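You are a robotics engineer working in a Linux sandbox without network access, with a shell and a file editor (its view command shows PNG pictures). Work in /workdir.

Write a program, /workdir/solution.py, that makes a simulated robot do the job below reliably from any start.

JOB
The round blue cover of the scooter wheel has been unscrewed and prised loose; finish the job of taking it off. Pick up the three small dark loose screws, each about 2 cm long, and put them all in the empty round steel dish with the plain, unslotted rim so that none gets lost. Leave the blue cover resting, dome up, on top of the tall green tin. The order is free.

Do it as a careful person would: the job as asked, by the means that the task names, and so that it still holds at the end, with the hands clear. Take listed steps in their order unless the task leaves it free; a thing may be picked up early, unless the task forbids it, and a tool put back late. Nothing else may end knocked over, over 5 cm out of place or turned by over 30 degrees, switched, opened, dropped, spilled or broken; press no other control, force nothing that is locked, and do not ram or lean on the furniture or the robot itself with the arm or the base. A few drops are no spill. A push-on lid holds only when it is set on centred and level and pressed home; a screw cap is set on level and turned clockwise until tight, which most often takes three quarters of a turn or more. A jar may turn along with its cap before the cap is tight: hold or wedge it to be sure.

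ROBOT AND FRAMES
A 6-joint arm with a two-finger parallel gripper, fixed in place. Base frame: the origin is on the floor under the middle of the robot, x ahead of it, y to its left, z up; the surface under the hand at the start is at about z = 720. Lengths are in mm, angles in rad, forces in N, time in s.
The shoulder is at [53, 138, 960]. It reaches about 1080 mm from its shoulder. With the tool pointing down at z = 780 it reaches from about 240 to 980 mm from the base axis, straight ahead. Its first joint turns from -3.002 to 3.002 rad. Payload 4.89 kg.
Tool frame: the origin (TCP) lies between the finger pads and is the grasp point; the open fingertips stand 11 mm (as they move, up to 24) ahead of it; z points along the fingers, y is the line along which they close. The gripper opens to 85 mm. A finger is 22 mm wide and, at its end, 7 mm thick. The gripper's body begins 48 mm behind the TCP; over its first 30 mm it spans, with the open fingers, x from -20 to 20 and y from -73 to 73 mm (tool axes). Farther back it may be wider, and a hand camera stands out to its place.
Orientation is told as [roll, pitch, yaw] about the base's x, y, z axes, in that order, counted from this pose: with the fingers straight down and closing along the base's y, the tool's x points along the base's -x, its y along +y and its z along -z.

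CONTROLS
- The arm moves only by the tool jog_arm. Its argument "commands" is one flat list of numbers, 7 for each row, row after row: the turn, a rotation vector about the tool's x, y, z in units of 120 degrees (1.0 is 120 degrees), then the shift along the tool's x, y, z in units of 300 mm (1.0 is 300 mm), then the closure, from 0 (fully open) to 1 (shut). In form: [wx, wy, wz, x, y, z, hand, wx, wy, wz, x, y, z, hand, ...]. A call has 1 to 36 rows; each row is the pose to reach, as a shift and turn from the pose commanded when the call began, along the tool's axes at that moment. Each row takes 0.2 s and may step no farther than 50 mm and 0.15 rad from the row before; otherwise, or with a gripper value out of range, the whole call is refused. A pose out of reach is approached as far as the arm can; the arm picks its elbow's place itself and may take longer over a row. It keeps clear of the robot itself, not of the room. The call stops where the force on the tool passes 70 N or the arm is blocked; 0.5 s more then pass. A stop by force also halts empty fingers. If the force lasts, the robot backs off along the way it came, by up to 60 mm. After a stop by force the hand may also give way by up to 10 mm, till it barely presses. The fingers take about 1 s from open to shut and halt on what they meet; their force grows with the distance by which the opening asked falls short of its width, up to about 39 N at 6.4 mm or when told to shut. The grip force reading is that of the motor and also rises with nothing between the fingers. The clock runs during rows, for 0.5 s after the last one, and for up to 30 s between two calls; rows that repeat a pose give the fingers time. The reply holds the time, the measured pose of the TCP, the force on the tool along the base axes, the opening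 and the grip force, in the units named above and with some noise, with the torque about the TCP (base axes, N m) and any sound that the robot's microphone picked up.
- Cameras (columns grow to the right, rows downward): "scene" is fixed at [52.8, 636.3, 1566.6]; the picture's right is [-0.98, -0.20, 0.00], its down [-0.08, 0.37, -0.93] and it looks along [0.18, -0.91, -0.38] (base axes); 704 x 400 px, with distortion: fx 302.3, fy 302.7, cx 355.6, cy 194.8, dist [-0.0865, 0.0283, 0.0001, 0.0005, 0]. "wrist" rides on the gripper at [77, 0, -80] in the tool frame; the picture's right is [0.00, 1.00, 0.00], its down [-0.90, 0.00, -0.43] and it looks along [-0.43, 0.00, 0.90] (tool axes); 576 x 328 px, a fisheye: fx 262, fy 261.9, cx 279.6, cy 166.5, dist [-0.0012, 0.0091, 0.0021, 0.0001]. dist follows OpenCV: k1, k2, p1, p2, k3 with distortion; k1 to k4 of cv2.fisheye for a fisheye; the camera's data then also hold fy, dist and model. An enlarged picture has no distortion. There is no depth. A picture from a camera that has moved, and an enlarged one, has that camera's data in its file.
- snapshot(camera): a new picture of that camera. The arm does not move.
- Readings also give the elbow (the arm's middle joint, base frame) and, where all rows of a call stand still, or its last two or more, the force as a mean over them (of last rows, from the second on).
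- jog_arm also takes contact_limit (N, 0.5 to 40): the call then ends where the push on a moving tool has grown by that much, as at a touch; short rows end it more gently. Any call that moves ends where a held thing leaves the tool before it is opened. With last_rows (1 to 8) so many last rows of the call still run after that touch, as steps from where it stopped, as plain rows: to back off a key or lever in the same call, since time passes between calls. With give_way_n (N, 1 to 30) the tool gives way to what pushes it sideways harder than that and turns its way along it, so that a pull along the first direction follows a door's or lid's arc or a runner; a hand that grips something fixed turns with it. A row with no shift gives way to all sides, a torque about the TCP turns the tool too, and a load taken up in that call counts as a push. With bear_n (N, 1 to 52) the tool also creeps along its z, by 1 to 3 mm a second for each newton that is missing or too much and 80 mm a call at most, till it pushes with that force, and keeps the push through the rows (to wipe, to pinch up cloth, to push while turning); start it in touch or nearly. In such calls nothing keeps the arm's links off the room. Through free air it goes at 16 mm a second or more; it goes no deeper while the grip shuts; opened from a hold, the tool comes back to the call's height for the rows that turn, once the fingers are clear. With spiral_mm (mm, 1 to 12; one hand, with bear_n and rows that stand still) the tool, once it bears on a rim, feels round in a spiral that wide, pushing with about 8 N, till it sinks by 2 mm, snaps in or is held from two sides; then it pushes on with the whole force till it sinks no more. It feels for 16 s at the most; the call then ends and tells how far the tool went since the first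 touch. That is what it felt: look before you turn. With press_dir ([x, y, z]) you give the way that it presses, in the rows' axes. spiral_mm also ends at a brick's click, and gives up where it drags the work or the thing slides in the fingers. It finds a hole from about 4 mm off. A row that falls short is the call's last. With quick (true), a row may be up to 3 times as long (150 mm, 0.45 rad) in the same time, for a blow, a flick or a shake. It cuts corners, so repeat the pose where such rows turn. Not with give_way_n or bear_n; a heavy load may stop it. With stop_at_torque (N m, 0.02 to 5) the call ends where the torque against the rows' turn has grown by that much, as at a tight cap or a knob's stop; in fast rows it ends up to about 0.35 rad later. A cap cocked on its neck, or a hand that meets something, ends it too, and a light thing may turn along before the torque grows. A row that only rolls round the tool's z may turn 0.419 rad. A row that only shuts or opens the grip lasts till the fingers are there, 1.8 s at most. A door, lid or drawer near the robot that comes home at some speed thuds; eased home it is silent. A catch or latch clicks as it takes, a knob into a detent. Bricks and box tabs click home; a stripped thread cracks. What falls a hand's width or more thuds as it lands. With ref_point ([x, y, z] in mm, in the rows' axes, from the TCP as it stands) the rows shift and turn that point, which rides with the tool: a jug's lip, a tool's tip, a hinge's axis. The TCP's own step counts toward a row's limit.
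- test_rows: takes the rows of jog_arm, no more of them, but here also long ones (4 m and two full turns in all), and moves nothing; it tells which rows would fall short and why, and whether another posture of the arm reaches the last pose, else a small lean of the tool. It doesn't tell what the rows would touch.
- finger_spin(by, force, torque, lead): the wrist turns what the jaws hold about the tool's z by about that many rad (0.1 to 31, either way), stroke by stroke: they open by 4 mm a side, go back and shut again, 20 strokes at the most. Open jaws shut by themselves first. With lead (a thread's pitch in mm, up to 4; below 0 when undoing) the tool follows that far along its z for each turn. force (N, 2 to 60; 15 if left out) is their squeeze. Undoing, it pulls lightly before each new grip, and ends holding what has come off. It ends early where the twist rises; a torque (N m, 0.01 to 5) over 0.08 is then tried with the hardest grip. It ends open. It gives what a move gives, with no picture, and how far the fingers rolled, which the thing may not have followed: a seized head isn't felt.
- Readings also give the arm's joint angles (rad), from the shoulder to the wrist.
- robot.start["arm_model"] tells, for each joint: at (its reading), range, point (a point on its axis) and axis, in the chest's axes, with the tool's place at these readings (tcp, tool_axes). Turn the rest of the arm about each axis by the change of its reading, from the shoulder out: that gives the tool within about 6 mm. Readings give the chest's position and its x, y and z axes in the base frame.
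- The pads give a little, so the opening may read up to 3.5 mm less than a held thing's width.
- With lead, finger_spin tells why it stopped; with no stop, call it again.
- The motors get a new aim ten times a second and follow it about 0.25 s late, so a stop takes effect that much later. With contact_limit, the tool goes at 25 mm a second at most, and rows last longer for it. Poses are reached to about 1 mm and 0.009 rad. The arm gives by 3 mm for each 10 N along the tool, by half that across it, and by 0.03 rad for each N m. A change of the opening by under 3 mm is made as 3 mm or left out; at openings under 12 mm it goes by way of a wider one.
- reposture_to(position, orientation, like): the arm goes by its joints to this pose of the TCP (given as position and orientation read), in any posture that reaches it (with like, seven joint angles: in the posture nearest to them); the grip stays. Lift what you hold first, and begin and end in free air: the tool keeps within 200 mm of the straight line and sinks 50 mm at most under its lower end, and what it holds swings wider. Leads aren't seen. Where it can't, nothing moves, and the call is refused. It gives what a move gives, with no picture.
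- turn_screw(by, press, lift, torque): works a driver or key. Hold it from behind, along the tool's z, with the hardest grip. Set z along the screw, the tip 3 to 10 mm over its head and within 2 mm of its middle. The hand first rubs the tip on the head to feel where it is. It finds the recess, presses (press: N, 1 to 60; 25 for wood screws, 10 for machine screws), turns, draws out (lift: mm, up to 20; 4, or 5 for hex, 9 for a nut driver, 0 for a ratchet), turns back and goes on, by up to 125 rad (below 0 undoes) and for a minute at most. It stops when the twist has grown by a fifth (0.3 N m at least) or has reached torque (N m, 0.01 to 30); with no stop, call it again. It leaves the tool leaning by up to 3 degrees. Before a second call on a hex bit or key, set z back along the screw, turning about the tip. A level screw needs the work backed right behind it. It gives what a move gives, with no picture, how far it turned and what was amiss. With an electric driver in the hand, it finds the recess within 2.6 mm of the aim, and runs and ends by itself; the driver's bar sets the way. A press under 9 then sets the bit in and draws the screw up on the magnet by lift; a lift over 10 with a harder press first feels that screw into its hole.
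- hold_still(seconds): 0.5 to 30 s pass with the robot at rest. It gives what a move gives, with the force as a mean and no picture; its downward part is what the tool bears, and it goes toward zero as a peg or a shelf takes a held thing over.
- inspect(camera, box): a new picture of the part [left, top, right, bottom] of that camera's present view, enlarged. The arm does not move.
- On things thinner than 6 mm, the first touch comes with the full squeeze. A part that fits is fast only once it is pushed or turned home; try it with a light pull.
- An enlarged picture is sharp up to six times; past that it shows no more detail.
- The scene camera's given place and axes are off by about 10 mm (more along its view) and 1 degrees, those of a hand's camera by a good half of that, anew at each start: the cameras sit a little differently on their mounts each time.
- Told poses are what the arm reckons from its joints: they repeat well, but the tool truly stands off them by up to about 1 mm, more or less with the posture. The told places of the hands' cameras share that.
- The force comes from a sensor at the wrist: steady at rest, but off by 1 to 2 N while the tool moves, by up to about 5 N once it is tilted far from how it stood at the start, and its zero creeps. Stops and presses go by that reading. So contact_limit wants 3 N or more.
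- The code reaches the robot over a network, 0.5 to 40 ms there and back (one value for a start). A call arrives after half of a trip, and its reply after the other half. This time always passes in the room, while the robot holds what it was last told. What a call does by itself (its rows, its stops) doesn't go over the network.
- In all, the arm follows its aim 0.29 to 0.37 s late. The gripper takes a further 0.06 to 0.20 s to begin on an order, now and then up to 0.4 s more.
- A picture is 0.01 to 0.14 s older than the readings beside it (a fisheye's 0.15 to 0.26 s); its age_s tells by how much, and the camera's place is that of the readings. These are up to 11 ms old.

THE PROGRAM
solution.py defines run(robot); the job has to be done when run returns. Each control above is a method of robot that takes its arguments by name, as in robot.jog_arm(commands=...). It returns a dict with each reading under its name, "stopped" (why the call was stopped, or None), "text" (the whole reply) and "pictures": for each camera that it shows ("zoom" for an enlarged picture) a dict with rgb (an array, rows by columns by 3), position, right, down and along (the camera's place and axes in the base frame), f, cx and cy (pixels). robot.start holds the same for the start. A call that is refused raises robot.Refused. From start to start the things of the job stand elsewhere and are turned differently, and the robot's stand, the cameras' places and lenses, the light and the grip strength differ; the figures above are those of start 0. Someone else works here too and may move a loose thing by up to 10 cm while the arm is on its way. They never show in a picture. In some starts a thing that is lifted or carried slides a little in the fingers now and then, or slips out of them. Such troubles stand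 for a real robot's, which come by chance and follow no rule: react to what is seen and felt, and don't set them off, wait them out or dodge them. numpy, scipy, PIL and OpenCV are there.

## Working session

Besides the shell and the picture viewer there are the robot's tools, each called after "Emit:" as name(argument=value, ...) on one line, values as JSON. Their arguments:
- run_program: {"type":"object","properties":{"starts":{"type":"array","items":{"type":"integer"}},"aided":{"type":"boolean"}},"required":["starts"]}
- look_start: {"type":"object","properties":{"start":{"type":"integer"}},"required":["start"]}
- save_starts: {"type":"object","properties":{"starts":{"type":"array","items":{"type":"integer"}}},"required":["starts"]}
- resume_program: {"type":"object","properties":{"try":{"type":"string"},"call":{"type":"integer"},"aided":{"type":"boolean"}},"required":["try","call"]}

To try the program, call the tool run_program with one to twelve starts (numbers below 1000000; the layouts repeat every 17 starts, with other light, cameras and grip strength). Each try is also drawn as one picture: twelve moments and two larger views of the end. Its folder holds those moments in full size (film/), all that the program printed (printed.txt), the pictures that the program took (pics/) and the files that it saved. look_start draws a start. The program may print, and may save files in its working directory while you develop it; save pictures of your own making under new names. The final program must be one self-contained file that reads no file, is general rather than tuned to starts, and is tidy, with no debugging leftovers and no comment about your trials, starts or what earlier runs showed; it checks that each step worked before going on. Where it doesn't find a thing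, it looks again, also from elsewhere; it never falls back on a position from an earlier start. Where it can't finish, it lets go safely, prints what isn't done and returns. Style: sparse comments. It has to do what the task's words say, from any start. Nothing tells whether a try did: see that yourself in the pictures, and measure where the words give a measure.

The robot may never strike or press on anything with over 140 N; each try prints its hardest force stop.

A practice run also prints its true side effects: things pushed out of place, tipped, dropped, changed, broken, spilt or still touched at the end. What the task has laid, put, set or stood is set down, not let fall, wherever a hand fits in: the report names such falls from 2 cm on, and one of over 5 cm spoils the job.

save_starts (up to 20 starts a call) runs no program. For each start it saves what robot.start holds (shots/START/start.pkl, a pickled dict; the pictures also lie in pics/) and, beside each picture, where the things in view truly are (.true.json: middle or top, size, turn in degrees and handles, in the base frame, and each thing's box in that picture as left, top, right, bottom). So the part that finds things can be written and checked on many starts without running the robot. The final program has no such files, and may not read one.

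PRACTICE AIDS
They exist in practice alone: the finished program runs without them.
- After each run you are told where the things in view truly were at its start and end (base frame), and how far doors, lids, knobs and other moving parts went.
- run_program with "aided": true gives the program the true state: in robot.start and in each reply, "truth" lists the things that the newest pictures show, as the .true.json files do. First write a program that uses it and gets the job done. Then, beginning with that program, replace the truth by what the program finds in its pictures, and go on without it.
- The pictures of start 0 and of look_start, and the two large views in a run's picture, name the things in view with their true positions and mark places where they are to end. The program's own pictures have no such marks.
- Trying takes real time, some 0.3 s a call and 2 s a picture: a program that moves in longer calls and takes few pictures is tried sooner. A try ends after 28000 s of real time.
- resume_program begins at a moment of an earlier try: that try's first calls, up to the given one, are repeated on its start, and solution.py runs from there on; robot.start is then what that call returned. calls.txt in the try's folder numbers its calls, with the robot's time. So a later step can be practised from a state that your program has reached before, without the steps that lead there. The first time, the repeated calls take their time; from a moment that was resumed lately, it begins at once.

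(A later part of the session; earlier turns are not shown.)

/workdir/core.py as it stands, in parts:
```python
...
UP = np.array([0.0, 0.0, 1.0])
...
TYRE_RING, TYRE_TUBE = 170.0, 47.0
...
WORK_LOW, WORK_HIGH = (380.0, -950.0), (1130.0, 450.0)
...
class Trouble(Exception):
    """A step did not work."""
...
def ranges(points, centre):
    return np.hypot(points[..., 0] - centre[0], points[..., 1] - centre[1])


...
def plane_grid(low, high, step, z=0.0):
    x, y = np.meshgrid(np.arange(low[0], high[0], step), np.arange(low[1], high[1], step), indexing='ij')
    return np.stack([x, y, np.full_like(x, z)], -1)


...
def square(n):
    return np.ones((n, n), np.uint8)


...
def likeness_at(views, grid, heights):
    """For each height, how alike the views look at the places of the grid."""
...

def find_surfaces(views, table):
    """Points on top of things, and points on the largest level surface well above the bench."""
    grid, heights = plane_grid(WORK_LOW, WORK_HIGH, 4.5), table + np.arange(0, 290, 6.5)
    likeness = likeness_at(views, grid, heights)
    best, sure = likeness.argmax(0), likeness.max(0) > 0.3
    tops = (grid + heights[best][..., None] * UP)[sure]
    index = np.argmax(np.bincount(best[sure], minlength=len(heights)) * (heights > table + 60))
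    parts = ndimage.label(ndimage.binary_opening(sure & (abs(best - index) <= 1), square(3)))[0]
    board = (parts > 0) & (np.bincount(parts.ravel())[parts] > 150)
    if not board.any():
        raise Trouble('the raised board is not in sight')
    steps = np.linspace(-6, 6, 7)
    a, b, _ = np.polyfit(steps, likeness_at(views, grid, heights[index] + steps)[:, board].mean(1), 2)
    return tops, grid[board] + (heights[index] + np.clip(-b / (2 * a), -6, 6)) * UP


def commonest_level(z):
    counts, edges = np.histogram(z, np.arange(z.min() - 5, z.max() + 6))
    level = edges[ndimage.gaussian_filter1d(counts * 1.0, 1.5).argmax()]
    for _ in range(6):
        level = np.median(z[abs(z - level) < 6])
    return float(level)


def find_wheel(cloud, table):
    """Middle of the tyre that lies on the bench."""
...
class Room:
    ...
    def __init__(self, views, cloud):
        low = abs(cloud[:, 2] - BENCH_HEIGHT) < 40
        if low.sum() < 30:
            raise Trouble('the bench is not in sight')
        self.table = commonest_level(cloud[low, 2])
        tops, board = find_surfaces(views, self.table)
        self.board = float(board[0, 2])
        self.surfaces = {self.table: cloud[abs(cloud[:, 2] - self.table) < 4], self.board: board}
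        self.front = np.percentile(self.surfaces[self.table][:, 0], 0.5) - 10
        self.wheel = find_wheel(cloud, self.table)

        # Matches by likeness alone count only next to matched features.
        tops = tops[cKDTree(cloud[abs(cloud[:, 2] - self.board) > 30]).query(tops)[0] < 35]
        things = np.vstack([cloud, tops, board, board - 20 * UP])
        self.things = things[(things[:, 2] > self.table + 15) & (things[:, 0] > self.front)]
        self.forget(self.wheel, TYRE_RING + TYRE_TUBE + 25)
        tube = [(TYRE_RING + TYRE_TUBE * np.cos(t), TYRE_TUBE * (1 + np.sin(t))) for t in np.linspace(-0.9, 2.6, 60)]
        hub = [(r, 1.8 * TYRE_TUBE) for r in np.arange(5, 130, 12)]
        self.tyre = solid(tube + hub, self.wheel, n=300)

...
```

```bash
cd /workdir && cat job.py && cat foot.py
```

```text
# ---------------------------------------------------------------- the job

class Bench:
    """What is known of the workplace, and safe ways through it."""

    def __init__(self, arm):
        self.arm = arm
        self.room = self.dish = self.cover = self.tin = None
        self.screws = []

    def survey(self):
        """Look over the bench, calibrate the hand camera and find the things of the job."""
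        arm, views = self.arm, []
        arm.move([arm.p[0], arm.p[1], max(arm.p[2], 1100)], DOWN)
        for shift in ((0, 0, 0), (-35, 45, 0), (30, -50, 20)):
            for tcp, (yaw, pitch, roll) in SURVEY:
                arm.move(np.add(tcp, shift), turn(yaw * UP) @ Rot.from_euler('xy', [roll, pitch]).as_matrix() @ DOWN)
                views.append(arm.look())
            try:
                arm.mount, cloud = calibrate(views)
                room = self.room = Room(views, cloud)
                break
            except Trouble:
                continue
        else:
            raise Trouble('the bench could not be made out')
        note('room', arm.mount, room.table, room.board, room.wheel, room.front, len(cloud))
        self.dish = find_dish(views, room.table, WORK_LOW, WORK_HIGH)
        self.cover = find_cover(views, room.table + 2 * TYRE_TUBE)
        self.tin = find_tin(views, room.table)
        for centre, radius in ((self.dish, 90), (self.tin, 100), (self.cover and self.cover.centre, 150)):
            if centre is not None:
                room.forget(centre, radius)
        return views

    def obstacles(self, *more, over=0.0, cover=True):
        clouds = [self.room.things[self.room.things[:, 2] > over], self.room.tyre, *more]
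        if self.dish is not None:
            clouds.append(solid(np.linspace(DISH[0], DISH[1], 6), self.dish, n=120))
        if self.tin is not None:
            radius, height = TIN[1]
            wall = [(radius, h) for h in np.arange(0, height, 10)]
            clouds.append(solid(wall + [(r, height) for r in np.arange(radius, 0, -10)], self.tin))
        if cover and self.cover is not None:
            clouds.append(self.cover.points())
        return Obstacles(*clouds)

    def within_reach(self, p, R):
        """The point, drawn toward the robot as far as the arm needs."""
        pulled = (p - pull * outward(p) for pull in range(0, 300, 20))
        return next((q for q in pulled if self.arm.solve(q, R) is not None), p)

    def travel(self, p, R, *avoid, step=40.0):
        """Go to a pose in free air, rising over what stands in between. True on arrival."""
        arm, obstacles = self.arm, self.obstacles(*avoid, *[screw.points() for screw in self.screws])
        gap = max(arm.gap, arm.asked_gap)
        needed = min(24.0, obstacles.clearance([arm.pose, (p, R)], gap) - 1)
        routes = []
        for rise in (None, 0, 40, 80, 130, 180):
            route = [(p, R)]
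            if rise is not None:
                z = max(arm.p[2], p[2]) + rise
                route = [(self.within_reach(np.r_[q[:2], z], S), S) for q, S in (arm.pose, (p, R))] + route
            way = [pose for a, b in zip([arm.pose] + route, route) for pose in between(a, b, 25)]
            routes.append((min(obstacles.clearance(way, gap), needed), route))
            if routes[-1][0] >= needed:
                break
        *stations, _ = max(routes, key=lambda entry: entry[0])[1]
        for q, S in stations:
            if min(np.linalg.norm(q - arm.p), np.linalg.norm(q - p)) > 2 and not arm.move(q, S, step) and arm.stopped:
                return False
        return arm.move(p, R, step)

    def aim_at(self, spot, distance, swing=0.0, lean=0.15):
        """Bring the camera about that far from the spot, facing it; swing walks round it."""
        arm, obstacles = self.arm, self.obstacles()
        eye, along = arm.view.tool.T @ (arm.view.pos - arm.view.tcp), arm.view.tool.T @ arm.view.axes[:, 2]
        heading = np.arctan2(spot[1], spot[0]) + swing
        options = itertools.product((0.0, 0.2, -0.2, 0.4, 0.6), (0, 50, 100, 170, 250))
        for more, farther in sorted(options, key=lambda option: 300 * abs(option[0]) + option[1]):
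            R = hand_down(heading, lean + more, toward(heading))
            p = spot - R @ (eye + along * (distance + farther))
            if obstacles.clearance([(p, R)], arm.asked_gap) > 35 and arm.solve(p, R) is not None:
                return self.travel(p, R)
        return False

    def views_of(self, spot, distance, swings, lean=0.15):
        return [self.arm.look() for swing in swings if self.aim_at(spot, distance, swing, lean)]

    def spots(self, near=None):
        """Places to look at that cover the bench, beginning with a likely one."""
        spots = plane_grid((560, -780), (900, 300), 250.0, self.room.table).reshape(-1, 3)
        spots = sorted(spots, key=lambda spot: apart(spot, self.arm.p if near is None else near))
        return spots if near is None else [np.r_[near[:2], self.room.table]] + spots


class ScrewTask:
    """Put the loose screws into the dish."""

    def __init__(self, bench):
        self.bench, self.arm, self.room = bench, bench.arm, bench.room
        self.in_dish, self.doubtful, self.misses, self.leads = [], [], [], []
        self.carried = self.stored = 0

    def run(self, views):
        arm = self.arm
        self.list_screws(views, self.room.board, WORK_LOW, WORK_HIGH, 0.55)
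        if self.bench.dish is None:
            self.view_dish()
        for _ in range(15):
            arm.grip(FULL_GAP)
            screw, views = self.next_screw()
            held = self.pick(screw, views)
            if held is None:
                self.leads.append(screw.centre)
                continue
            try:
                delivered = self.deliver(held)
            finally:
                if arm.holding():
                    self.put_back(screw, held)
            place, self.carried, self.stored = arm.p, self.carried + 1, self.stored + delivered
            arm.grip(FULL_GAP)
            before = len(self.in_dish)
            self.view_dish()
            self.stored = max(self.stored, len(self.in_dish))
            note('stored', self.stored, len(self.in_dish))
            if min(self.carried, len(self.in_dish)) >= SCREW_COUNT:
                return
            if len(self.in_dish) <= before:
                self.leads.append(place)

    def list_screws(self, views, level, low, high, least):
        """Note the screws outside the dish that the views suggest on a level."""
        dish, surface = self.bench.dish, cKDTree(self.room.surfaces[level][:, :2])

        def wanted(xy):
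            outside = dish is None or level > dish[2] or apart(xy, dish) > DISH[0][0]
            new = all(other.level != level or apart(xy, other.centre) > 10 for other in self.doubtful)
            return outside and new and np.hypot(*xy) < 1150 and surface.query(xy)[0] < 150

        low, high = np.maximum(low, surface.mins - 80), np.minimum(high, surface.maxes + 80)
        found = find_screws(views, level, low, high, wanted, least) if views and all(high > low) else []
        self.bench.screws = sorted(found[:SCREW_COUNT], key=lambda screw: len(self.missed_at(screw)))

    def missed_at(self, screw):
        return [R for centre, R in self.misses if apart(centre, screw.centre) < 15]

    def search_spots(self):
        """Where a screw was last in the hand, then the board, then the bench."""
        board = self.room.surfaces[self.room.board]
        edge = np.percentile(board[:, 0], 2)
        leads = self.leads[::-1][:3]
        spots = [np.r_[lead[:2], self.room.board] for lead in leads[:1] if lead[0] > edge - 20]
        spots += [np.r_[lead[:2], self.room.table] for lead in leads if lead[0] < edge + 20]
        spots += [np.array([edge + 80, y, self.room.board]) for y in np.percentile(board[:, 1], [70, 20])]
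        return spots + self.bench.spots(self.bench.dish)

    def look_closely(self, screw):
        """The screw as two enlarged views from different sides show it, and those views."""
        views = [self.arm.zoom(screw.centre, 60) for swing in (-0.7, 0.7)
                 if self.bench.aim_at(screw.centre, 270.0, swing)]
        seen = fit_screw(views, screw.centre, screw.level, 8.0)
        note('confirm', screw.centre, screw.score, seen.centre, seen.heading, seen.score)
        return seen, views

    def next_screw(self):
        """A screw outside the dish with close views of it; the search widens until one is found."""
        bench = self.bench
        for spot in [None] + self.search_spots():
            if spot is not None:
                views = bench.views_of(spot, 300.0, (-0.5, 0.0, 0.5))
                self.list_screws(views, spot[2], spot[:2] - 230, spot[:2] + 230, 0.45)
            while bench.screws:
                screw, views = self.look_closely(bench.screws.pop(0))
                if screw.score > 0.58:
                    return screw, views
                if screw.score > 0.3:
                    self.doubtful.append(screw)
        raise Trouble('no other loose screw was found')

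    @staticmethod
    def hover(p, R):
        return p + 30 * UP - 25 * R[:, 2]

    def plan_grasp(self, screw, clutter):
        """The hand's turn that takes the screw most surely, or None."""
        tall = self.bench.obstacles(over=screw.level + 30)
        low = Obstacles(clutter, [screw.centre - 100 * UP])
        radial, missed = np.arctan2(screw.centre[1], screw.centre[0]), self.missed_at(screw)
        if screw.standing:
            yaws = [(radial + d, 0.0) for d in np.arange(-8, 9) * np.pi / 16]
        else:
            square_on = radial + (screw.heading - radial + np.pi / 2) % np.pi - np.pi / 2
            skews = ((0.0, 0), (-0.25, 3), (0.25, 3), (-0.5, 8), (0.5, 8), (np.pi / 2, 12))
            yaws = [(square_on + skew + flip, cost) for skew, cost in skews for flip in (0, -np.pi, np.pi)]
        leans = [(0.0, 0)] + list(itertools.product((0.12, 0.24, 0.38, 0.55, 0.72), range(3)))
        options = []
        for (yaw, cost), (lean, way) in itertools.product(yaws, leans):
            R = hand_down(yaw, lean, toward((radial, yaw, yaw + np.pi)[way]))
            p, gap, bite = screw.grasp(R)
            poses = between((self.hover(p, R), R), (p, R), 8)
            room = tall.clearance(poses, gap)
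            if abs(yaw - radial) < 2.6 and bite > 2 and room > 0:
                cost += 15 * lean + 25 * abs(R[2, 1]) + 1.5 * abs(yaw - radial) - 4 * min(bite, 5)
                cost += 14 * sum(Rot.from_matrix(R.T @ S).magnitude() < 0.4 for S in missed)
                cost -= 0.7 * min(room, 20) + np.interp(low.clearance(poses, gap), (-3, 2, 10), (-22, 0, 6))
                options.append((cost, p, R))
        for _, p, R in sorted(options, key=lambda option: option[0]):
            if all(self.arm.solve(q, R) is not None for q in (p + 10 * outward(p), self.hover(p, R), p + 35 * UP)):
                note('grasp', p, R[:, 2], R[:, 1], screw.grasp(R)[1:], tall.clearance([(p, R)], 28), low.clearance([(p, R)], 28))
                return R
        return None

    def pick(self, screw, views):
        """Take the screw and lift it; its points in the tool frame, or None."""
        arm, clutter = self.arm, clutter_round(screw, views)
        R = self.plan_grasp(screw, clutter)
        if R is None:
            self.doubtful.append(screw)
            return None
        self.misses.append((screw.centre, R))
        p, gap, _ = screw.grasp(R)
        arm.grip(gap)
        if not self.bench.travel(self.hover(p, R), R, screw.points(), clutter):
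            return None
        view = arm.zoom(screw.centre, 30)
        note('hover', fit_screw([view], screw.centre, screw.level, 5.0).score)
        if fit_screw([view], screw.centre, screw.level, 5.0).score < 0.48:
            return None
        screw = fit_screw(views + [view], screw.centre, screw.level, 3.0)
        p = screw.grasp(R)[0]
        arm.move(p + 24 * UP, R, 20.0)
        if not arm.move(p, R, 8.0, touch=5.0) and np.linalg.norm(arm.p - p) > 2.5:
            arm.move(self.hover(p, R), R, 15.0)
            return None
        arm.grip(0.0)
        note('closed', screw.centre, screw.heading, screw.score, arm.p - p, arm.gap)
        held = (screw.points() - arm.p) @ arm.R
        if not 3.5 < arm.gap < 23:
            arm.grip(gap)
        arm.move(p + 35 * UP, R, 15.0)
        return held if arm.holding() else None

    def view_dish(self):
        """Look into the dish from above and note where it and the screws in it are."""
        bench, arm = self.bench, self.arm
        for spot in bench.spots(bench.dish):
            bench.aim_at(spot + 20 * UP, 330.0, lean=-0.1)
            dish = find_dish([arm.look()], self.room.table, spot[:2] - 200, spot[:2] + 200)
            if dish is not None:
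                break
        else:
            raise Trouble('the steel dish was not found')
        bench.dish, self.in_dish, radius = dish, [], DISH[0][0]
        for swing in (0.0, -0.9, 0.9):
            bench.aim_at(dish + 20 * UP, 330.0, swing, -0.1)
            found = find_screws([arm.zoom(dish + 20 * UP, 85)], dish[2] + DISH[1][1], dish[:2] - radius,
                                dish[:2] + radius, lambda xy: apart(xy, dish) < radius, 0.48, 9.0)
            self.in_dish = max(self.in_dish, found, key=len)
            if len(self.in_dish) >= self.stored:
                return

    @staticmethod
    def release_pose(held, R, spot):
        """The TCP at which the held screw, or else a fingertip, is just over the spot."""
        lowest = (np.vstack([held, fingertips(np.ptp(held[:, 1]) + 12)]) @ R.T)[:, 2].min()
        return np.r_[(spot - R @ held.mean(0))[:2], spot[2] + 0.7 - lowest]

    def plan_release(self, held, blocked):
        """The pose that sets the held screw on a free part of the dish's floor."""
        floor, gap = self.bench.dish + DISH[1][1] * UP, np.ptp(held[:, 1]) + 12
        obstacles = self.bench.obstacles(*[screw.points() for screw in self.in_dish])
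        shifts = [np.zeros(3)] + [r * toward(a) for r in (15, 30) for a in np.arange(10) * np.pi / 5]
        options = []
        for shift, yaw, lean in itertools.product(shifts, (0.0, -0.6, 0.6), (0.0, 0.2, 0.4)):
            R = hand_down(np.arctan2(floor[1], floor[0]) + yaw, lean, outward(floor))
            p = self.release_pose(held, R, floor + shift)
            room = obstacles.clearance(between((p - 110 * R[:, 2], R), (p, R), 8), gap)
            cost = 15 * lean + 2 * abs(yaw) - 0.02 * np.linalg.norm(shift) - min(room, 14)
            options.append((cost + 20 * sum(apart(p, q) < 14 for q in blocked), p, R))
        for _, p, R in sorted(options, key=lambda option: option[0]):
            if self.arm.solve(p, R) is not None:
                note('release', p, R[:, 2], obstacles.clearance([(p, R)], gap))
                return p, R
        raise Trouble('the dish is out of reach')

    def dish_in_place(self):
        dish = self.bench.dish
        seen = find_dish([self.arm.look()], dish[2], dish[:2] - 30, dish[:2] + 30, 0.28)
        return seen is not None and apart(seen, dish) < 8

    def deliver(self, held):
        """Set the held screw down in the dish. False if it left the fingers before that."""
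        arm, blocked = self.arm, []
        for _ in range(5):
            p, R = self.plan_release(held, blocked)
            above, released = p - 110 * R[:, 2], False
            if self.bench.travel(above, R, step=30.0):
                if arm.move(p - 45 * R[:, 2], R, 25.0) and self.dish_in_place() and arm.move(p - 18 * R[:, 2], R, 15.0):
                    arm.move(p, R, 6.0, touch=4.0)
                    released = arm.holding() and np.linalg.norm(arm.p - p) < 13
                    blocked.append(p)
                note('set down', released, arm.p - p, arm.gap)
                if released:
                    arm.grip(arm.gap + 12)
                arm.move(above, R, 20.0)
            if arm.holding():
                self.view_dish()
            if not arm.holding():
                return released
        raise Trouble('the screw could not be set down in the dish')

    def put_back(self, screw, held):
        arm, R = self.arm, self.misses[-1][1]
        p = self.release_pose(held, R, np.r_[screw.centre[:2], screw.level])
        self.bench.travel(self.hover(p, R), R, step=25.0)
        arm.move(p, R, 6.0, touch=4.0)
        arm.grip(arm.gap + 12)
        arm.move(self.hover(p, R), R, 15.0)


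class CoverTask:
    """Take the cover by its rim with a level hand and rest it on the tin."""

    def __init__(self, bench):
        self.bench, self.arm, self.room = bench, bench.arm, bench.room
        self.seat_height = self.room.table + TIN[1][1] - SEAT_DEPTH
        self.upright = self.arm.q
        self.placed = False

    def run(self):
        arm, bench = self.arm, self.bench
        for _ in range(6):
            self.locate()
            if self.is_seated(15):
                return
            heading = self.pinch()
            if heading is None:
                continue
            home = arm.pose
            try:
                self.carry_to_tin(heading)
            finally:
                if arm.holding():
                    self.put_back(home)
            self.look_after_carry()
        if bench.cover is not None and bench.tin is not None:
            self.is_seated(15)

    def is_seated(self, tolerance):
        """Note whether the cover rests on the tin; True if it does so within the tolerance of the middle."""
        cover, tin = self.bench.cover, self.bench.tin
        note('result', cover.centre - tin, cover.centre[2] - self.seat_height, cover.tilt)
        self.placed = apart(cover.centre, tin) < 45 and abs(cover.centre[2] - self.seat_height) < 12 and cover.tilt < 0.17
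        return self.placed and apart(cover.centre, tin) < tolerance

    def locate(self):
        """Look from above for whichever of the cover and the tin is not known."""
        bench, table = self.bench, self.room.table
        for spot in bench.spots(self.room.wheel - (0, 200, 0)):
            if bench.cover is None or bench.tin is None:
                self.turn_hand_down()
                views = bench.views_of(spot + 100 * UP, 400.0, (-0.6, 0.0, 0.6), 0.0)
                bench.cover = bench.cover or find_cover(views, table + 2 * TYRE_TUBE)
                bench.tin = find_tin(views, table) if bench.tin is None else bench.tin
        if bench.cover is None or bench.tin is None:
            raise Trouble('the cover or the green tin was not found')

    def turn_hand_down(self):
        arm = self.arm
        if arm.q[5] < 0:
            arm.move(np.r_[arm.p[:2], max(arm.p[2], 1060)])
            if not any(arm.reposture(np.array(p, float), DOWN, self.upright) for p in TURNING_PLACES):
                raise Trouble('the hand cannot be turned down')

    def turn_hand_level(self, heading):
        """Go to where the level hand overlooks the cover, with the wrist flipped. True on arrival."""
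        arm, R = self.arm, hand_level(heading)
        p = self.overlook(self.bench.cover.centre, heading, 190)
        p[2] = max(p[2], 1020)
        if arm.q[5] < 0:
            return arm.move(np.r_[arm.p[:2], max(arm.p[2], 980)]) and arm.move(p, R)
        q = arm.solve(p, R, SIDE_POSTURE)
        return q is not None and any(self.bench.travel(np.array(start, float), DOWN) and arm.reposture(p, R, q)
                                     for start in TURNING_PLACES)

    @staticmethod
    def overlook(centre, heading, height):
        return centre - 185 * toward(heading) + height * UP

    def view_from_side(self, centre, heading, heights):
        views = []
        for height in heights:
            self.arm.move(self.overlook(centre, heading, height), hand_level(heading))
            views.append(self.arm.look())
        return views

    def pinch_headings(self, cover):
        """Headings from which the rim can be pinched, those with most room under it first."""
        top = plane_grid((self.room.front, cover.centre[1] - 450), cover.centre + 450, 8.0, self.room.table)
        obstacles, options = self.bench.obstacles(top.reshape(-1, 3), cover=False), []
        for heading in np.arange(-1.7, 1.2, 0.05):
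            p, R = cover.pinch(heading)
            room = obstacles.clearance(between((p - 50 * R[:, 2], R), (p, R), 5), COVER_GAP)
            q = self.arm.solve(p - 50 * R[:, 2], R, SIDE_POSTURE, 0.06)
            if room > -2 and q is not None and q[5] < -0.3 and self.arm.solve(p, R, q) is not None:
                options.append((min(room, 12) - 60 * max(q[3] - 2.7, 0) - abs(heading + 0.8), heading))
        note('headings', sorted(options, reverse=True)[:4])
        return [heading for _, heading in sorted(options, reverse=True)]

    def pinch(self):
        """Take the cover by its rim. The heading it is held from, or None."""
        arm, bench = self.arm, self.bench
        heading = next((h for h in self.pinch_headings(bench.cover)[:6] if self.turn_hand_level(h)), None)
        if heading is None:
            raise Trouble('no part of the rim of the cover can be reached')
        arm.grip(FULL_GAP)
        centre = bench.cover.centre
        cover = bench.cover = find_cover(self.view_from_side(centre, heading, (170, 85)), centre[2], centre)
        if cover is None or apart(cover.centre, centre) > 25:
            return None
        for heading in self.pinch_headings(cover)[:12]:
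            p, R = cover.pinch(heading)
            before = p - 48 * R[:, 2]
            if arm.can_pass((before + 45 * UP, R), (before, R), (p, R)):
                break
        else:
            raise Trouble('the arm cannot pass to the rim of the cover')
        arm.grip(COVER_GAP)
        arm.move(before + 45 * UP, R, 25.0)
        if arm.move(before, R, 15.0, touch=10.0):
            arm.move(p, R, 8.0, touch=6.0)
        note('at rim', heading, arm.p - p)
        if np.linalg.norm(arm.p - p) < 9:
            arm.grip(0.0)
            note('pinched', arm.gap)
            if arm.holding() and arm.gap < 10:
                return heading
        self.let_go()
        return None

    def let_go(self):
        arm = self.arm
        arm.grip(COVER_GAP)
        arm.move(arm.p - 58 * arm.R[:, 2], step=12.0)
        arm.move(arm.p + 70 * UP, step=25.0)

    def seat_heading(self, heading):
        """The heading, near the given one, that leaves the hand most room at the tin."""
        seat = Cover(np.r_[self.bench.tin[:2], self.seat_height])
        obstacles, options = Obstacles(self.room.things, self.room.tyre), []
        for h in np.arange(-1.5, 0.3, 0.1):
            p, R = seat.pinch(h)
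            qs = [self.arm.solve(q, R, SIDE_POSTURE, 0.15) for q in (p + 70 * UP, p - 65 * R[:, 2])]
            if all(q is not None and q[5] < -0.4 for q in qs):
                room = obstacles.clearance(between((p - 60 * R[:, 2], R), (p, R), 3), COVER_GAP)
                options.append((min(room, 40) - 10 * abs(h - heading), h))
        return max(options)[1] if options else heading

    def carry_to_tin(self, heading):
        """Carry the pinched cover over and set it down on the tin, unless it leaves the fingers."""
        arm, bench = self.arm, self.bench
        p, R = Cover(np.zeros(3)).pinch(heading)
        centre, normal = R.T @ -p, R.T @ UP

        def carry(xy, height, heading, step=20.0, touch=None):
            """Bring the cover's middle that high over its seat, with the cover level."""
            R = hand_level(heading)
            R = turn(np.cross(R @ normal, UP)) @ R
            arm.move(np.r_[xy[:2], self.seat_height + height] - R @ centre, R, step, touch)
            return arm.holding()

        def look():
            """A new view, which also tells how the cover now sits in the fingers."""
            nonlocal centre, normal
            cover = fit_held_cover(arm.look(), Cover(arm.p + arm.R @ centre, arm.R @ normal))
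            note('held', cover.centre, cover.normal, arm.gap)
            centre, normal = arm.R.T @ (cover.centre - arm.p), arm.R.T @ cover.normal
            return arm.view

        arm.move(arm.p + 25 * UP, step=8.0)
        if not arm.holding() or not carry(bench.cover.centre, 60, heading):
            return
        look()
        heading = self.seat_heading(heading)
        for shift in ((0, 0, 0), (0, 130, 0), (-110, -60, 0), (90, -90, 0)):
            for _ in range(3):
                if not carry(bench.tin + shift, 60, heading):
                    return
                tin = find_tin([look()], self.room.table, bench.tin)
                if tin is None:
                    break
                moved, shift = apart(tin, bench.tin + shift) > 6, np.zeros(3)
                bench.tin = tin if moved else (tin + bench.tin) / 2
                if not moved:
                    if carry(bench.tin, 22, heading, 10.0):
                        look()
                        carry(bench.tin, -1.5, heading, 5.0, 5.0)
                        note('seated', arm.p + arm.R @ centre, arm.gap)
                        self.let_go()
                    return
        bench.tin = None

    def put_back(self, home):
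        arm, (p, R) = self.arm, home
        arm.move(np.r_[arm.p[:2], self.seat_height + 65], step=15.0)
        arm.move(np.r_[p[:2], self.seat_height + 65], R, 20.0)
        arm.move(p + 20 * UP, R, 15.0)
        arm.move(p, R, 5.0, 6.0)
        self.let_go()

    def look_after_carry(self):
        """See where the cover is now, from where the hand let go of it or lost it."""
        arm, bench = self.arm, self.bench
        heading, seated = np.arctan2(arm.R[1, 2], arm.R[0, 2]), arm.asked_gap > 0
        centre = arm.p + (PINCH_RADIUS + 58) * toward(heading) - 70 * UP
        arm.grip(FULL_GAP)
        views = self.view_from_side(centre, heading, (70, 150))
        bench.cover = find_cover(views, centre[2] if seated else self.room.table + TYRE_TUBE, centre)
        tin = find_tin(views, self.room.table, bench.tin)
        bench.tin = bench.tin if tin is None else tin


def run(robot):
    bench = Bench(Arm(robot))
    try:
        views = bench.survey()
    except (Trouble, robot.Refused) as trouble:
        print(f'Nothing is done: {trouble}.')
        return
    screws, cover = ScrewTask(bench), CoverTask(bench)
    for step in (lambda: screws.run(views), cover.run):
        try:
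            step()
        except (Trouble, robot.Refused) as trouble:
            print(f'Gave up a step: {trouble}.')
    if screws.stored < SCREW_COUNT:
        print(f'Not done: only {screws.stored} of {SCREW_COUNT} screws are in the dish.')
    if not cover.placed:
        print('Not done: the cover is not resting on the green tin.')
    if screws.stored >= SCREW_COUNT and cover.placed:
        print('Done: the screws are in the dish and the cover rests on the tin.')


# ---- dev only
import pickle, time, traceback
_LOG, _TXT, _T = [], [], [0.0]
def _fmt(x):
    if isinstance(x, (float, np.floating)): return f'{x:.2f}'
    if isinstance(x, np.ndarray): return '[' + ' '.join(f'{v:.1f}' if abs(x).max() > 3 else f'{v:.3f}' for v in x.ravel()) + ']'
    if isinstance(x, (list, tuple)): return '(' + ', '.join(_fmt(v) for v in x) + ')'
    return str(x)[:110]
def note(*a):
    _TXT.append(f'{_T[0]:6.1f} #{len(_LOG)-1} ' + ' '.join(_fmt(x) for x in a))
class _Spy:
    def __init__(s, robot): s.r = robot; s.start = robot.start; s.Refused = robot.Refused; s.truth = None
    def __getattr__(s, n):
        def call(**k):
            r = getattr(s.r, n)(**k)
            _T[0] = r.get('time', _T[0]); _Spy.truth = r.get('truth')
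            for l in r['text'].split('\n'):
                if any(w in l for w in ('sound', 'thud', 'heard')): note('SOUND', l)
            return r
        return call
_init = View.__init__
def _vinit(s, pic, tcp, tool, gap, mount):
    _init(s, pic, tcp, tool, gap, mount)
    _LOG.append(dict(pic=pic, p=tcp, R=tool, gap=gap, mount=mount, truth=getattr(_Spy, 'truth', None), tag=f'{_T[0]}'))
View.__init__ = _vinit
_run = run
def run(robot):
    t = time.process_time()
    try:
        _run(_Spy(robot))
    except Exception:
        print(traceback.format_exc()[-900:])
    finally:
        note('cpu', time.process_time() - t)
        open('notes.txt', 'w').write('\n'.join(_TXT) + '\n')
        pickle.dump(_LOG, open('log.pkl', 'wb'))
```

```bash
cd /workdir && sed -n 355,480p core.py
```

```text
    def clearance(self, poses, gap):
        spheres = hand_spheres(gap)
        centres = np.array([p + spheres[:, :3] @ R.T for p, R in poses])
        return float((self.tree.query(centres, distance_upper_bound=120)[0] - spheres[:, 3]).min())


# ---------------------------------------------------------------- the dish, the cover and the tin

def find_dish(views, table, low, high, least=0.52):
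    """The foot of the round dish with a plain rim and a blank floor, or None."""
    step, pad = 2.0, 90
    v, u = np.mgrid[-42:43, -42:43] * step
    rho, phi = np.hypot(u, v), np.arctan2(v, u)
    total = weight = 0.0
    for view, (radius, height) in itertools.product(views, DISH):
        grid = plane_grid(np.subtract(low, pad), np.add(high, pad), step, table + height)
        uv = view.project(grid)
        flat = sample(smooth(view.rgb, max(0.5, 0.4 * step * view.f[0] / (view.pos[2] - table))), uv)
        steep = np.float32(np.clip(3 * unit(view.pos - grid)[..., 2] - 2, 0, 1))
        seen = cv2.erode(sample(view.clear, uv), square(5)) * steep
        edges = edge_field(flat, 0.7, 0.03) * seen[..., None]
        ring = np.exp(-0.5 * ((rho - radius) / 1.6) ** 2)
        kernel = ring = ring / ring.sum()
        if (radius, height) == DISH[1]:
            inside = (rho > 15) & (rho < radius - 9)
            kernel = ring - inside / inside.sum()
        for i, wave in enumerate((np.cos, np.sin)):
            total = total + cv2.filter2D(edges[..., i], -1, kernel * wave(2 * phi))
        weight = weight + cv2.filter2D(seen, -1, ring)
    score = total / np.maximum(weight, min(0.3 * weight.max() + 0.7, 2.5))
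    best = np.unravel_index(score.argmax(), score.shape)
    note('dish', grid[best][:2], score[best])
    return np.r_[grid[best][:2], table] if score[best] > least else None


def colour_strength(view, colour):
    """Positive where the picture shows the colour, crossing zero halfway up a blurred edge."""
    r, g, b = cv2.split(smooth(view.rgb, 0.8))
    if colour == 'blue':
        chroma, least = b - (r + 2 * g) / 3, 0.2 * b + 7
    else:
        chroma, least = np.minimum(g - r, 4 * (g - b)) - 2 * np.maximum(r - b, 0), 0.13 * g + 2.5
    return chroma - np.maximum(least, 0.45 * cv2.dilate(chroma, square(5)))


def outlines(view, colour):
    """For each large patch of the colour, the rays along the unhidden part of its outline."""
    free = view.clear.copy()
    if colour == 'green':
        free[ndimage.binary_dilation(colour_strength(view, 'blue') > 0, iterations=3)] = 0
    free = cv2.erode(free, square(5))
    mask = np.uint8(cv2.resize(colour_strength(view, colour), None, fx=3, fy=3) > 0)
    mask = cv2.morphologyEx(cv2.morphologyEx(mask, cv2.MORPH_OPEN, square(5)), cv2.MORPH_CLOSE, square(13))
    found = []
    for contour in cv2.findContours(mask, cv2.RETR_EXTERNAL, cv2.CHAIN_APPROX_NONE)[0]:
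        if cv2.contourArea(contour) > 9 * 500:
            uv = (contour[::8, 0] + 0.5) / 3 - 0.5
            uv = uv[free[tuple(np.int32(np.round(uv)).T[::-1])] > 0]
            if len(uv) > 30:
                found.append((view, view.local_rays(uv) @ view.axes.T))
    return found


def outline_error(view, rays, points):
    """How far (mm) each ray passes outside the convex outline of the points."""
    d = points - view.pos
    along = unit(unit(d).mean(0))
    across = np.column_stack(frame_on(along))
    flat = d @ across / np.maximum(d @ along, 1.0)[:, None]
    hull = flat[cv2.convexHull(np.float32(flat), returnPoints=False)[:, 0]]
    normal = unit((np.roll(hull, -1, 0) - hull) @ [[0, -1], [1, 0]])
    cos = np.maximum(rays @ along, 0.1)
    beyond = (rays @ across / cos[:, None]) @ normal.T - np.sum(normal * hull, 1)
    return max(np.linalg.norm(d.mean(0)), 200.0) * cos * beyond.max(1)


def fit_outlines(patches, model, x, spreads=(20, 5, 1.2), prior=0.01):
    """Parameters that lay the model's silhouette on the patches, starting from x."""
    first = np.array(x, float)

    def errors(step):
        points = model(first + step)
        return np.concatenate([outline_error(*patch, points) for patch in patches] + [step * prior])

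    step = np.zeros(len(first))
    for spread in spreads:
        step = optimize.least_squares(errors, step, loss='cauchy', f_scale=spread, max_nfev=25).x
    return first + step


def find_by_outline(views, colour, model, height, placed, expected):
    """The model's parameters that most of the coloured outlines agree on, or None.

    Fits start from the expected parameters and from placed(point), for each patch's point at the height.
    """
    patches = [patch for view in views for patch in outlines(view, colour)]

    def agreeing(x, tolerance):
        points = model(x)
        return [p for p in patches if np.median(abs(outline_error(*p, points))) < tolerance]

    def support(x):
        return sum(np.sum(abs(outline_error(*p, model(x))) < 2.5) for p in agreeing(x, 3.5))

    def refine(x):
        for tolerance in (25, 6):
            x = fit_outlines(agreeing(x, tolerance), model, x)
        return x

    fits = [] if expected is None else [refine(expected)]
    for view, rays in sorted(patches, key=lambda p: -len(p[1]))[:6]:
        ray = unit(rays.mean(0))
        explained = any(np.median(abs(outline_error(view, rays, model(x)))) < 3.5 for x in fits)
        if ray[2] < -0.12 and not explained:
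            guess = placed(view.pos + ray * (height - view.pos[2]) / ray[2])
            fits.append(refine(fit_outlines([(view, rays)], model, guess, (20, 5), 0.1)))
    best = max(fits, key=support, default=None)
    note(colour, best, None if best is None else (support(best), len(agreeing(best, 3.5)), len(views)))
    if best is None or support(best) < 70 or len(agreeing(best, 3.5)) < min(2, len(views)):
        return None
    return best


class Cover:
    """The cover by the middle of its rim and its normal."""
```

```bash
cd /workdir && cat t6.py; echo ------; cat off.py; echo ------; cat summ.py; echo -----; cat t5.py; ls; ls runs* 2>/dev/null | head -50
```

```text
from off import *
import glob
from multiprocessing import Pool
def f(run):
    L,V,mount,cloud=survey(run)
    room=S.Room(V,cloud); top=room.board
    low,high=(380,-950),(1130,450); k=3.6
    im=np.ascontiguousarray(ortho(V,top,low,high,k))
    for p in room.things[np.argsort(room.things[:,2])]:
        c=cv2.applyColorMap(np.uint8([[min(255,(p[2]-720))]]),cv2.COLORMAP_JET)[0,0][::-1].tolist()
        if abs(p[2]-top)<1e-6: c=(255,0,255)
        cv2.circle(im,(int((p[1]-low[1])/k),int((p[0]-low[0])/k)),0,c,-1)
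    sc=S.find_screws(V,top,(760,-200),(1050,250),lambda xy:True,0.55)
    cv2.putText(im,run[4:],(3,15),0,.5,(255,255,0),1)
    return f"{run[4:]:8} t={room.table:.1f} b={top:.1f} edge {np.percentile(room.surfaces[top][:,0],2):.0f} {[(s.centre[:2].round().tolist(),round(s.score,2)) for s in sc]}",im
if __name__=='__main__':
    runs=[os.path.basename(d) for d in sorted(glob.glob('runs/00[678]_*'))]
    R=Pool(2).map(f,runs)
    for l,_ in R: print(l)
    ims=[i for _,i in R][:16]
    Image.fromarray(np.vstack([np.hstack(ims[k:k+4]) for k in range(0,16,4)])).save('v/a.png')
------
import pickle, numpy as np, cv2, sys, os
from PIL import Image
import importlib.util
def load_sol():
    src=open('core.py').read()+open('job.py').read()
    import types
    m=types.ModuleType('sol'); m.note=lambda *a: None
    exec(compile(src,'sol','exec'),m.__dict__); return m
S=load_sol()
def log(run): return pickle.load(open(f'runs/{run}/log.pkl','rb'))
def view(e,mount=None): return S.View(e['pic'],e['p'],e['R'],e['gap'],e['mount'] if mount is None else mount)
def survey(run):
    f=f'cache/{run}.pkl'; os.makedirs('cache',exist_ok=True)
    L=log(run); V=[view(e) for e in L[1:10]]
    if not os.path.exists(f):
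        pickle.dump(S.calibrate(V),open(f,'wb'))
    mount,cloud=pickle.load(open(f,'rb'))
    for v in V: v.set_mount(mount)
    return L,V,mount,cloud
def ortho(V,z,low,high,step=1.0):
    g=S.plane_grid(low,high,step,z); t=0;w=0
    for v in V:
        uv=v.project(g); s=S.sample(v.clear,uv)*np.clip(S.unit(v.pos-g)[...,2],0,1)**8
        t=t+S.sample(v.rgb,uv)*s[...,None]; w=w+s
    return np.uint8(t/(w[...,None]+1e-9))
------
import sys,re,glob
for d in sorted(glob.glob(f'runs/{sys.argv[1]}_*'),key=lambda d:int(d.split('start')[1])):
    L=open(d+'/notes.txt').read().split('\n'); out=[]
    for l in L:
        w=l.split()
        if len(w)<3: continue
        t,k=w[0],w[2]
        if k=='confirm': out.append(f"c{w[-1]}{'S' if w[-2]=='None' else 'L'}")
        elif k=='hover' and float(w[-1])<0.6: out.append(f'HOVER{w[-1]}')
        elif k=='closed': out.append(f'g{float(w[-1]):.1f}')
        elif 'left the tool' in l: out.append(f'SLIP@{t}{re.findall(r"\[.*?\]",l)[1]}')
        elif k=='short' and 'changed by' not in l: out.append('SHORT@'+t)
        elif k=='stored': out.append(f'={w[3]}/{w[4]}')
        elif k=='set' and w[4]=='False': out.append('NOSET')
        elif k=='pinched': out.append(f'| P{float(w[-1]):.1f}')
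        elif k=='held': out.append(f'h{float(w[-1]):.1f}')
        elif k=='result' and abs(float(w[-2]))<50: out.append('R'+re.findall(r"\[.*?\]",l)[0]+w[-1])
    print(d.split('start')[1].rjust(4),' '.join(out))
-----
from off import *
import glob
from multiprocessing import Pool
def f(run):
    L,V,mount,cloud=survey(run)
    table=S.commonest_level(cloud[abs(cloud[:,2]-720)<40,2]); wheel=S.find_wheel(cloud,table)
    dense=S.surface_points(V,table)
    pickle.dump((dense,table,wheel),open(f'cache/{run}_d.pkl','wb'))
    r=cloud[(cloud[:,2]>table+60)&(S.ranges(cloud,wheel)>240)]
    d=dense[(dense[:,2]>table+60)&(S.ranges(dense,wheel)>240)]
    b=np.arange(828,885,4)
    hs=table+np.arange(0,290,6.5); hs=hs[(hs>828)&(hs<885)]
    return f"{run[4:]:8} n={len(cloud)} t={table:.1f} {np.histogram(r[:,2],b)[0]} dense {[int(np.sum(abs(d[:,2]-h)<1)) for h in hs]} max {np.bincount(np.int32(np.round((d[:,2]-table)/6.5))).argmax()*6.5+table:.0f}"
if __name__=='__main__':
    runs=[os.path.basename(d) for d in sorted(glob.glob('runs/00[678]_*'))]
    for l in Pool(4).map(f,runs): print(l)
build.sh
cache
core.py
core_v1.py
dev.py
exp1.py
exp2.py
foot.py
job.py
job_v1.py
lib0.py
mont.py
off.py
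pics
pics.py
runs
shots
show.py
solution.py
start0
summ.py
t1.py
t2.py
t3.py
t4.py
t5.py
t6.py
t7.py
t8.py
t9.py
v
vis.py
002_start0
003_start2
004_start2
005_start0
005_start1
005_start13
005_start3
005_start7
005_start8
006_start0
007_start1
007_start2
007_start3
007_start4
007_start5
007_start6
007_start7
007_start8
008_start10
008_start11
008_start12
008_start13
008_start14
008_start15
008_start16
008_start4
008_start7
008_start9
009_start13
010_start12
011_start13
012_start12
013_start13
```

```bash
cd /workdir && python3 - <<'E'
s=open('core.py').read()
old=s[s.index("def find_surfaces(views, table):"):s.index("def commonest_level(z):")]
new='''def find_surfaces(views, wheel):
    """Points on top of things, and points on the largest level surface well above the bench."""
    grid, heights = plane_grid(WORK_LOW, WORK_HIGH, 4.5), wheel[2] + np.arange(0, 290, 6.5)
    likeness = likeness_at(views, grid, heights)
    best, sure = likeness.argmax(0), likeness.max(0) > 0.3
    tops = (grid + heights[best][..., None] * UP)[sure]
    raised = sure & (heights[best] > wheel[2] + 60) & (ranges(grid, wheel) > TYRE_RING + 2 * TYRE_TUBE)
    index = np.argmax(np.bincount(best[raised], minlength=1))
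    parts = ndimage.label(ndimage.binary_opening(raised & (abs(best - index) <= 1), square(3)))[0]
    board = (parts > 0) & (np.bincount(parts.ravel())[parts] > 150)
    if not board.any():
        raise Trouble('the raised board is not in sight')
    steps = np.linspace(-6, 6, 7)
    sharpness = likeness_at(views, grid, heights[index] + steps)[:, board & (best == index)].mean(1)
    a, b, _ = np.polyfit(steps, sharpness, 2)
    return tops, grid[board] + (heights[index] + np.clip(-b / (2 * a), -6, 6)) * UP


'''
s=s.replace(old,new)
s=s.replace('''        tops, board = find_surfaces(views, self.table)
''','''        self.wheel = find_wheel(cloud, self.table)
        tops, board = find_surfaces(views, self.wheel)
''')
s=s.replace('''0.5) - 10
        self.wheel = find_wheel(cloud, self.table)
''','''0.5) - 10
''')
open('core.py','w').write(s)
E
time python3 t6.py
```

```text
start0   t=719.9 b=849.9 edge 870 [([908.0, -9.0], 0.69), ([897.0, 61.0], 0.64), ([839.0, 125.0], 0.63)]
start1   t=720.6 b=850.7 edge 826 [([858.0, 133.0], 0.64), ([899.0, 46.0], 0.63), ([862.0, 184.0], 0.56)]
start2   t=719.7 b=850.0 edge 830 [([906.0, -39.0], 0.66), ([914.0, 139.0], 0.63), ([849.0, 144.0], 0.61)]
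start3   t=720.3 b=850.5 edge 826 [([908.0, -72.0], 0.72), ([880.0, -68.0], 0.65), ([878.0, 67.0], 0.63)]
start4   t=722.0 b=851.8 edge 826 [([907.0, -29.0], 0.71), ([899.0, 51.0], 0.69), ([867.0, 27.0], 0.64)]
start5   t=719.6 b=849.8 edge 875 [([897.0, 76.0], 0.74), ([944.0, 92.0], 0.73), ([983.0, 158.0], 0.72)]
start6   t=720.9 b=850.8 edge 834 [([852.0, 72.0], 0.56)]
start7   t=719.9 b=850.1 edge 884 [([952.0, -94.0], 0.68), ([977.0, 95.0], 0.64), ([918.0, -74.0], 0.63)]
start8   t=720.8 b=850.6 edge 875 [([916.0, -22.0], 0.73), ([893.0, 161.0], 0.72), ([923.0, 130.0], 0.71)]
start10  t=719.6 b=849.6 edge 884 [([950.0, 112.0], 0.68), ([892.0, 63.0], 0.63), ([891.0, -72.0], 0.63)]
start11  t=718.6 b=848.7 edge 826 [([893.0, 16.0], 0.66), ([853.0, 145.0], 0.61)]
start12  t=719.5 b=849.9 edge 830 [([862.0, 37.0], 0.7), ([841.0, 146.0], 0.69), ([896.0, -47.0], 0.66)]
start13  t=720.9 b=850.8 edge 826 [([870.0, 129.0], 0.6), ([906.0, 146.0], 0.57), ([905.0, 176.0], 0.55)]
start14  t=720.0 b=849.8 edge 888 [([905.0, -78.0], 0.75), ([897.0, -7.0], 0.75), ([889.0, -43.0], 0.74)]
start15  t=720.6 b=850.8 edge 830 [([844.0, 106.0], 0.72), ([844.0, 238.0], 0.63), ([901.0, 90.0], 0.59)]
start16  t=719.0 b=849.2 edge 830 [([869.0, -20.0], 0.61), ([856.0, 45.0], 0.57)]
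start4   t=721.0 b=851.1 edge 826 [([899.0, 51.0], 0.69), ([907.0, -29.0], 0.69), ([867.0, 27.0], 0.65)]
start7   t=719.6 b=849.8 edge 884 [([952.0, -94.0], 0.67), ([977.0, 96.0], 0.67), ([918.0, -74.0], 0.59)]
start9   t=720.3 b=850.4 edge 776 [([814.0, -0.0], 0.66), ([895.0, 87.0], 0.63), ([801.0, -78.0], 0.61)]
real	5m58.250s
user	10m56.025s
sys	0m2.306s
```

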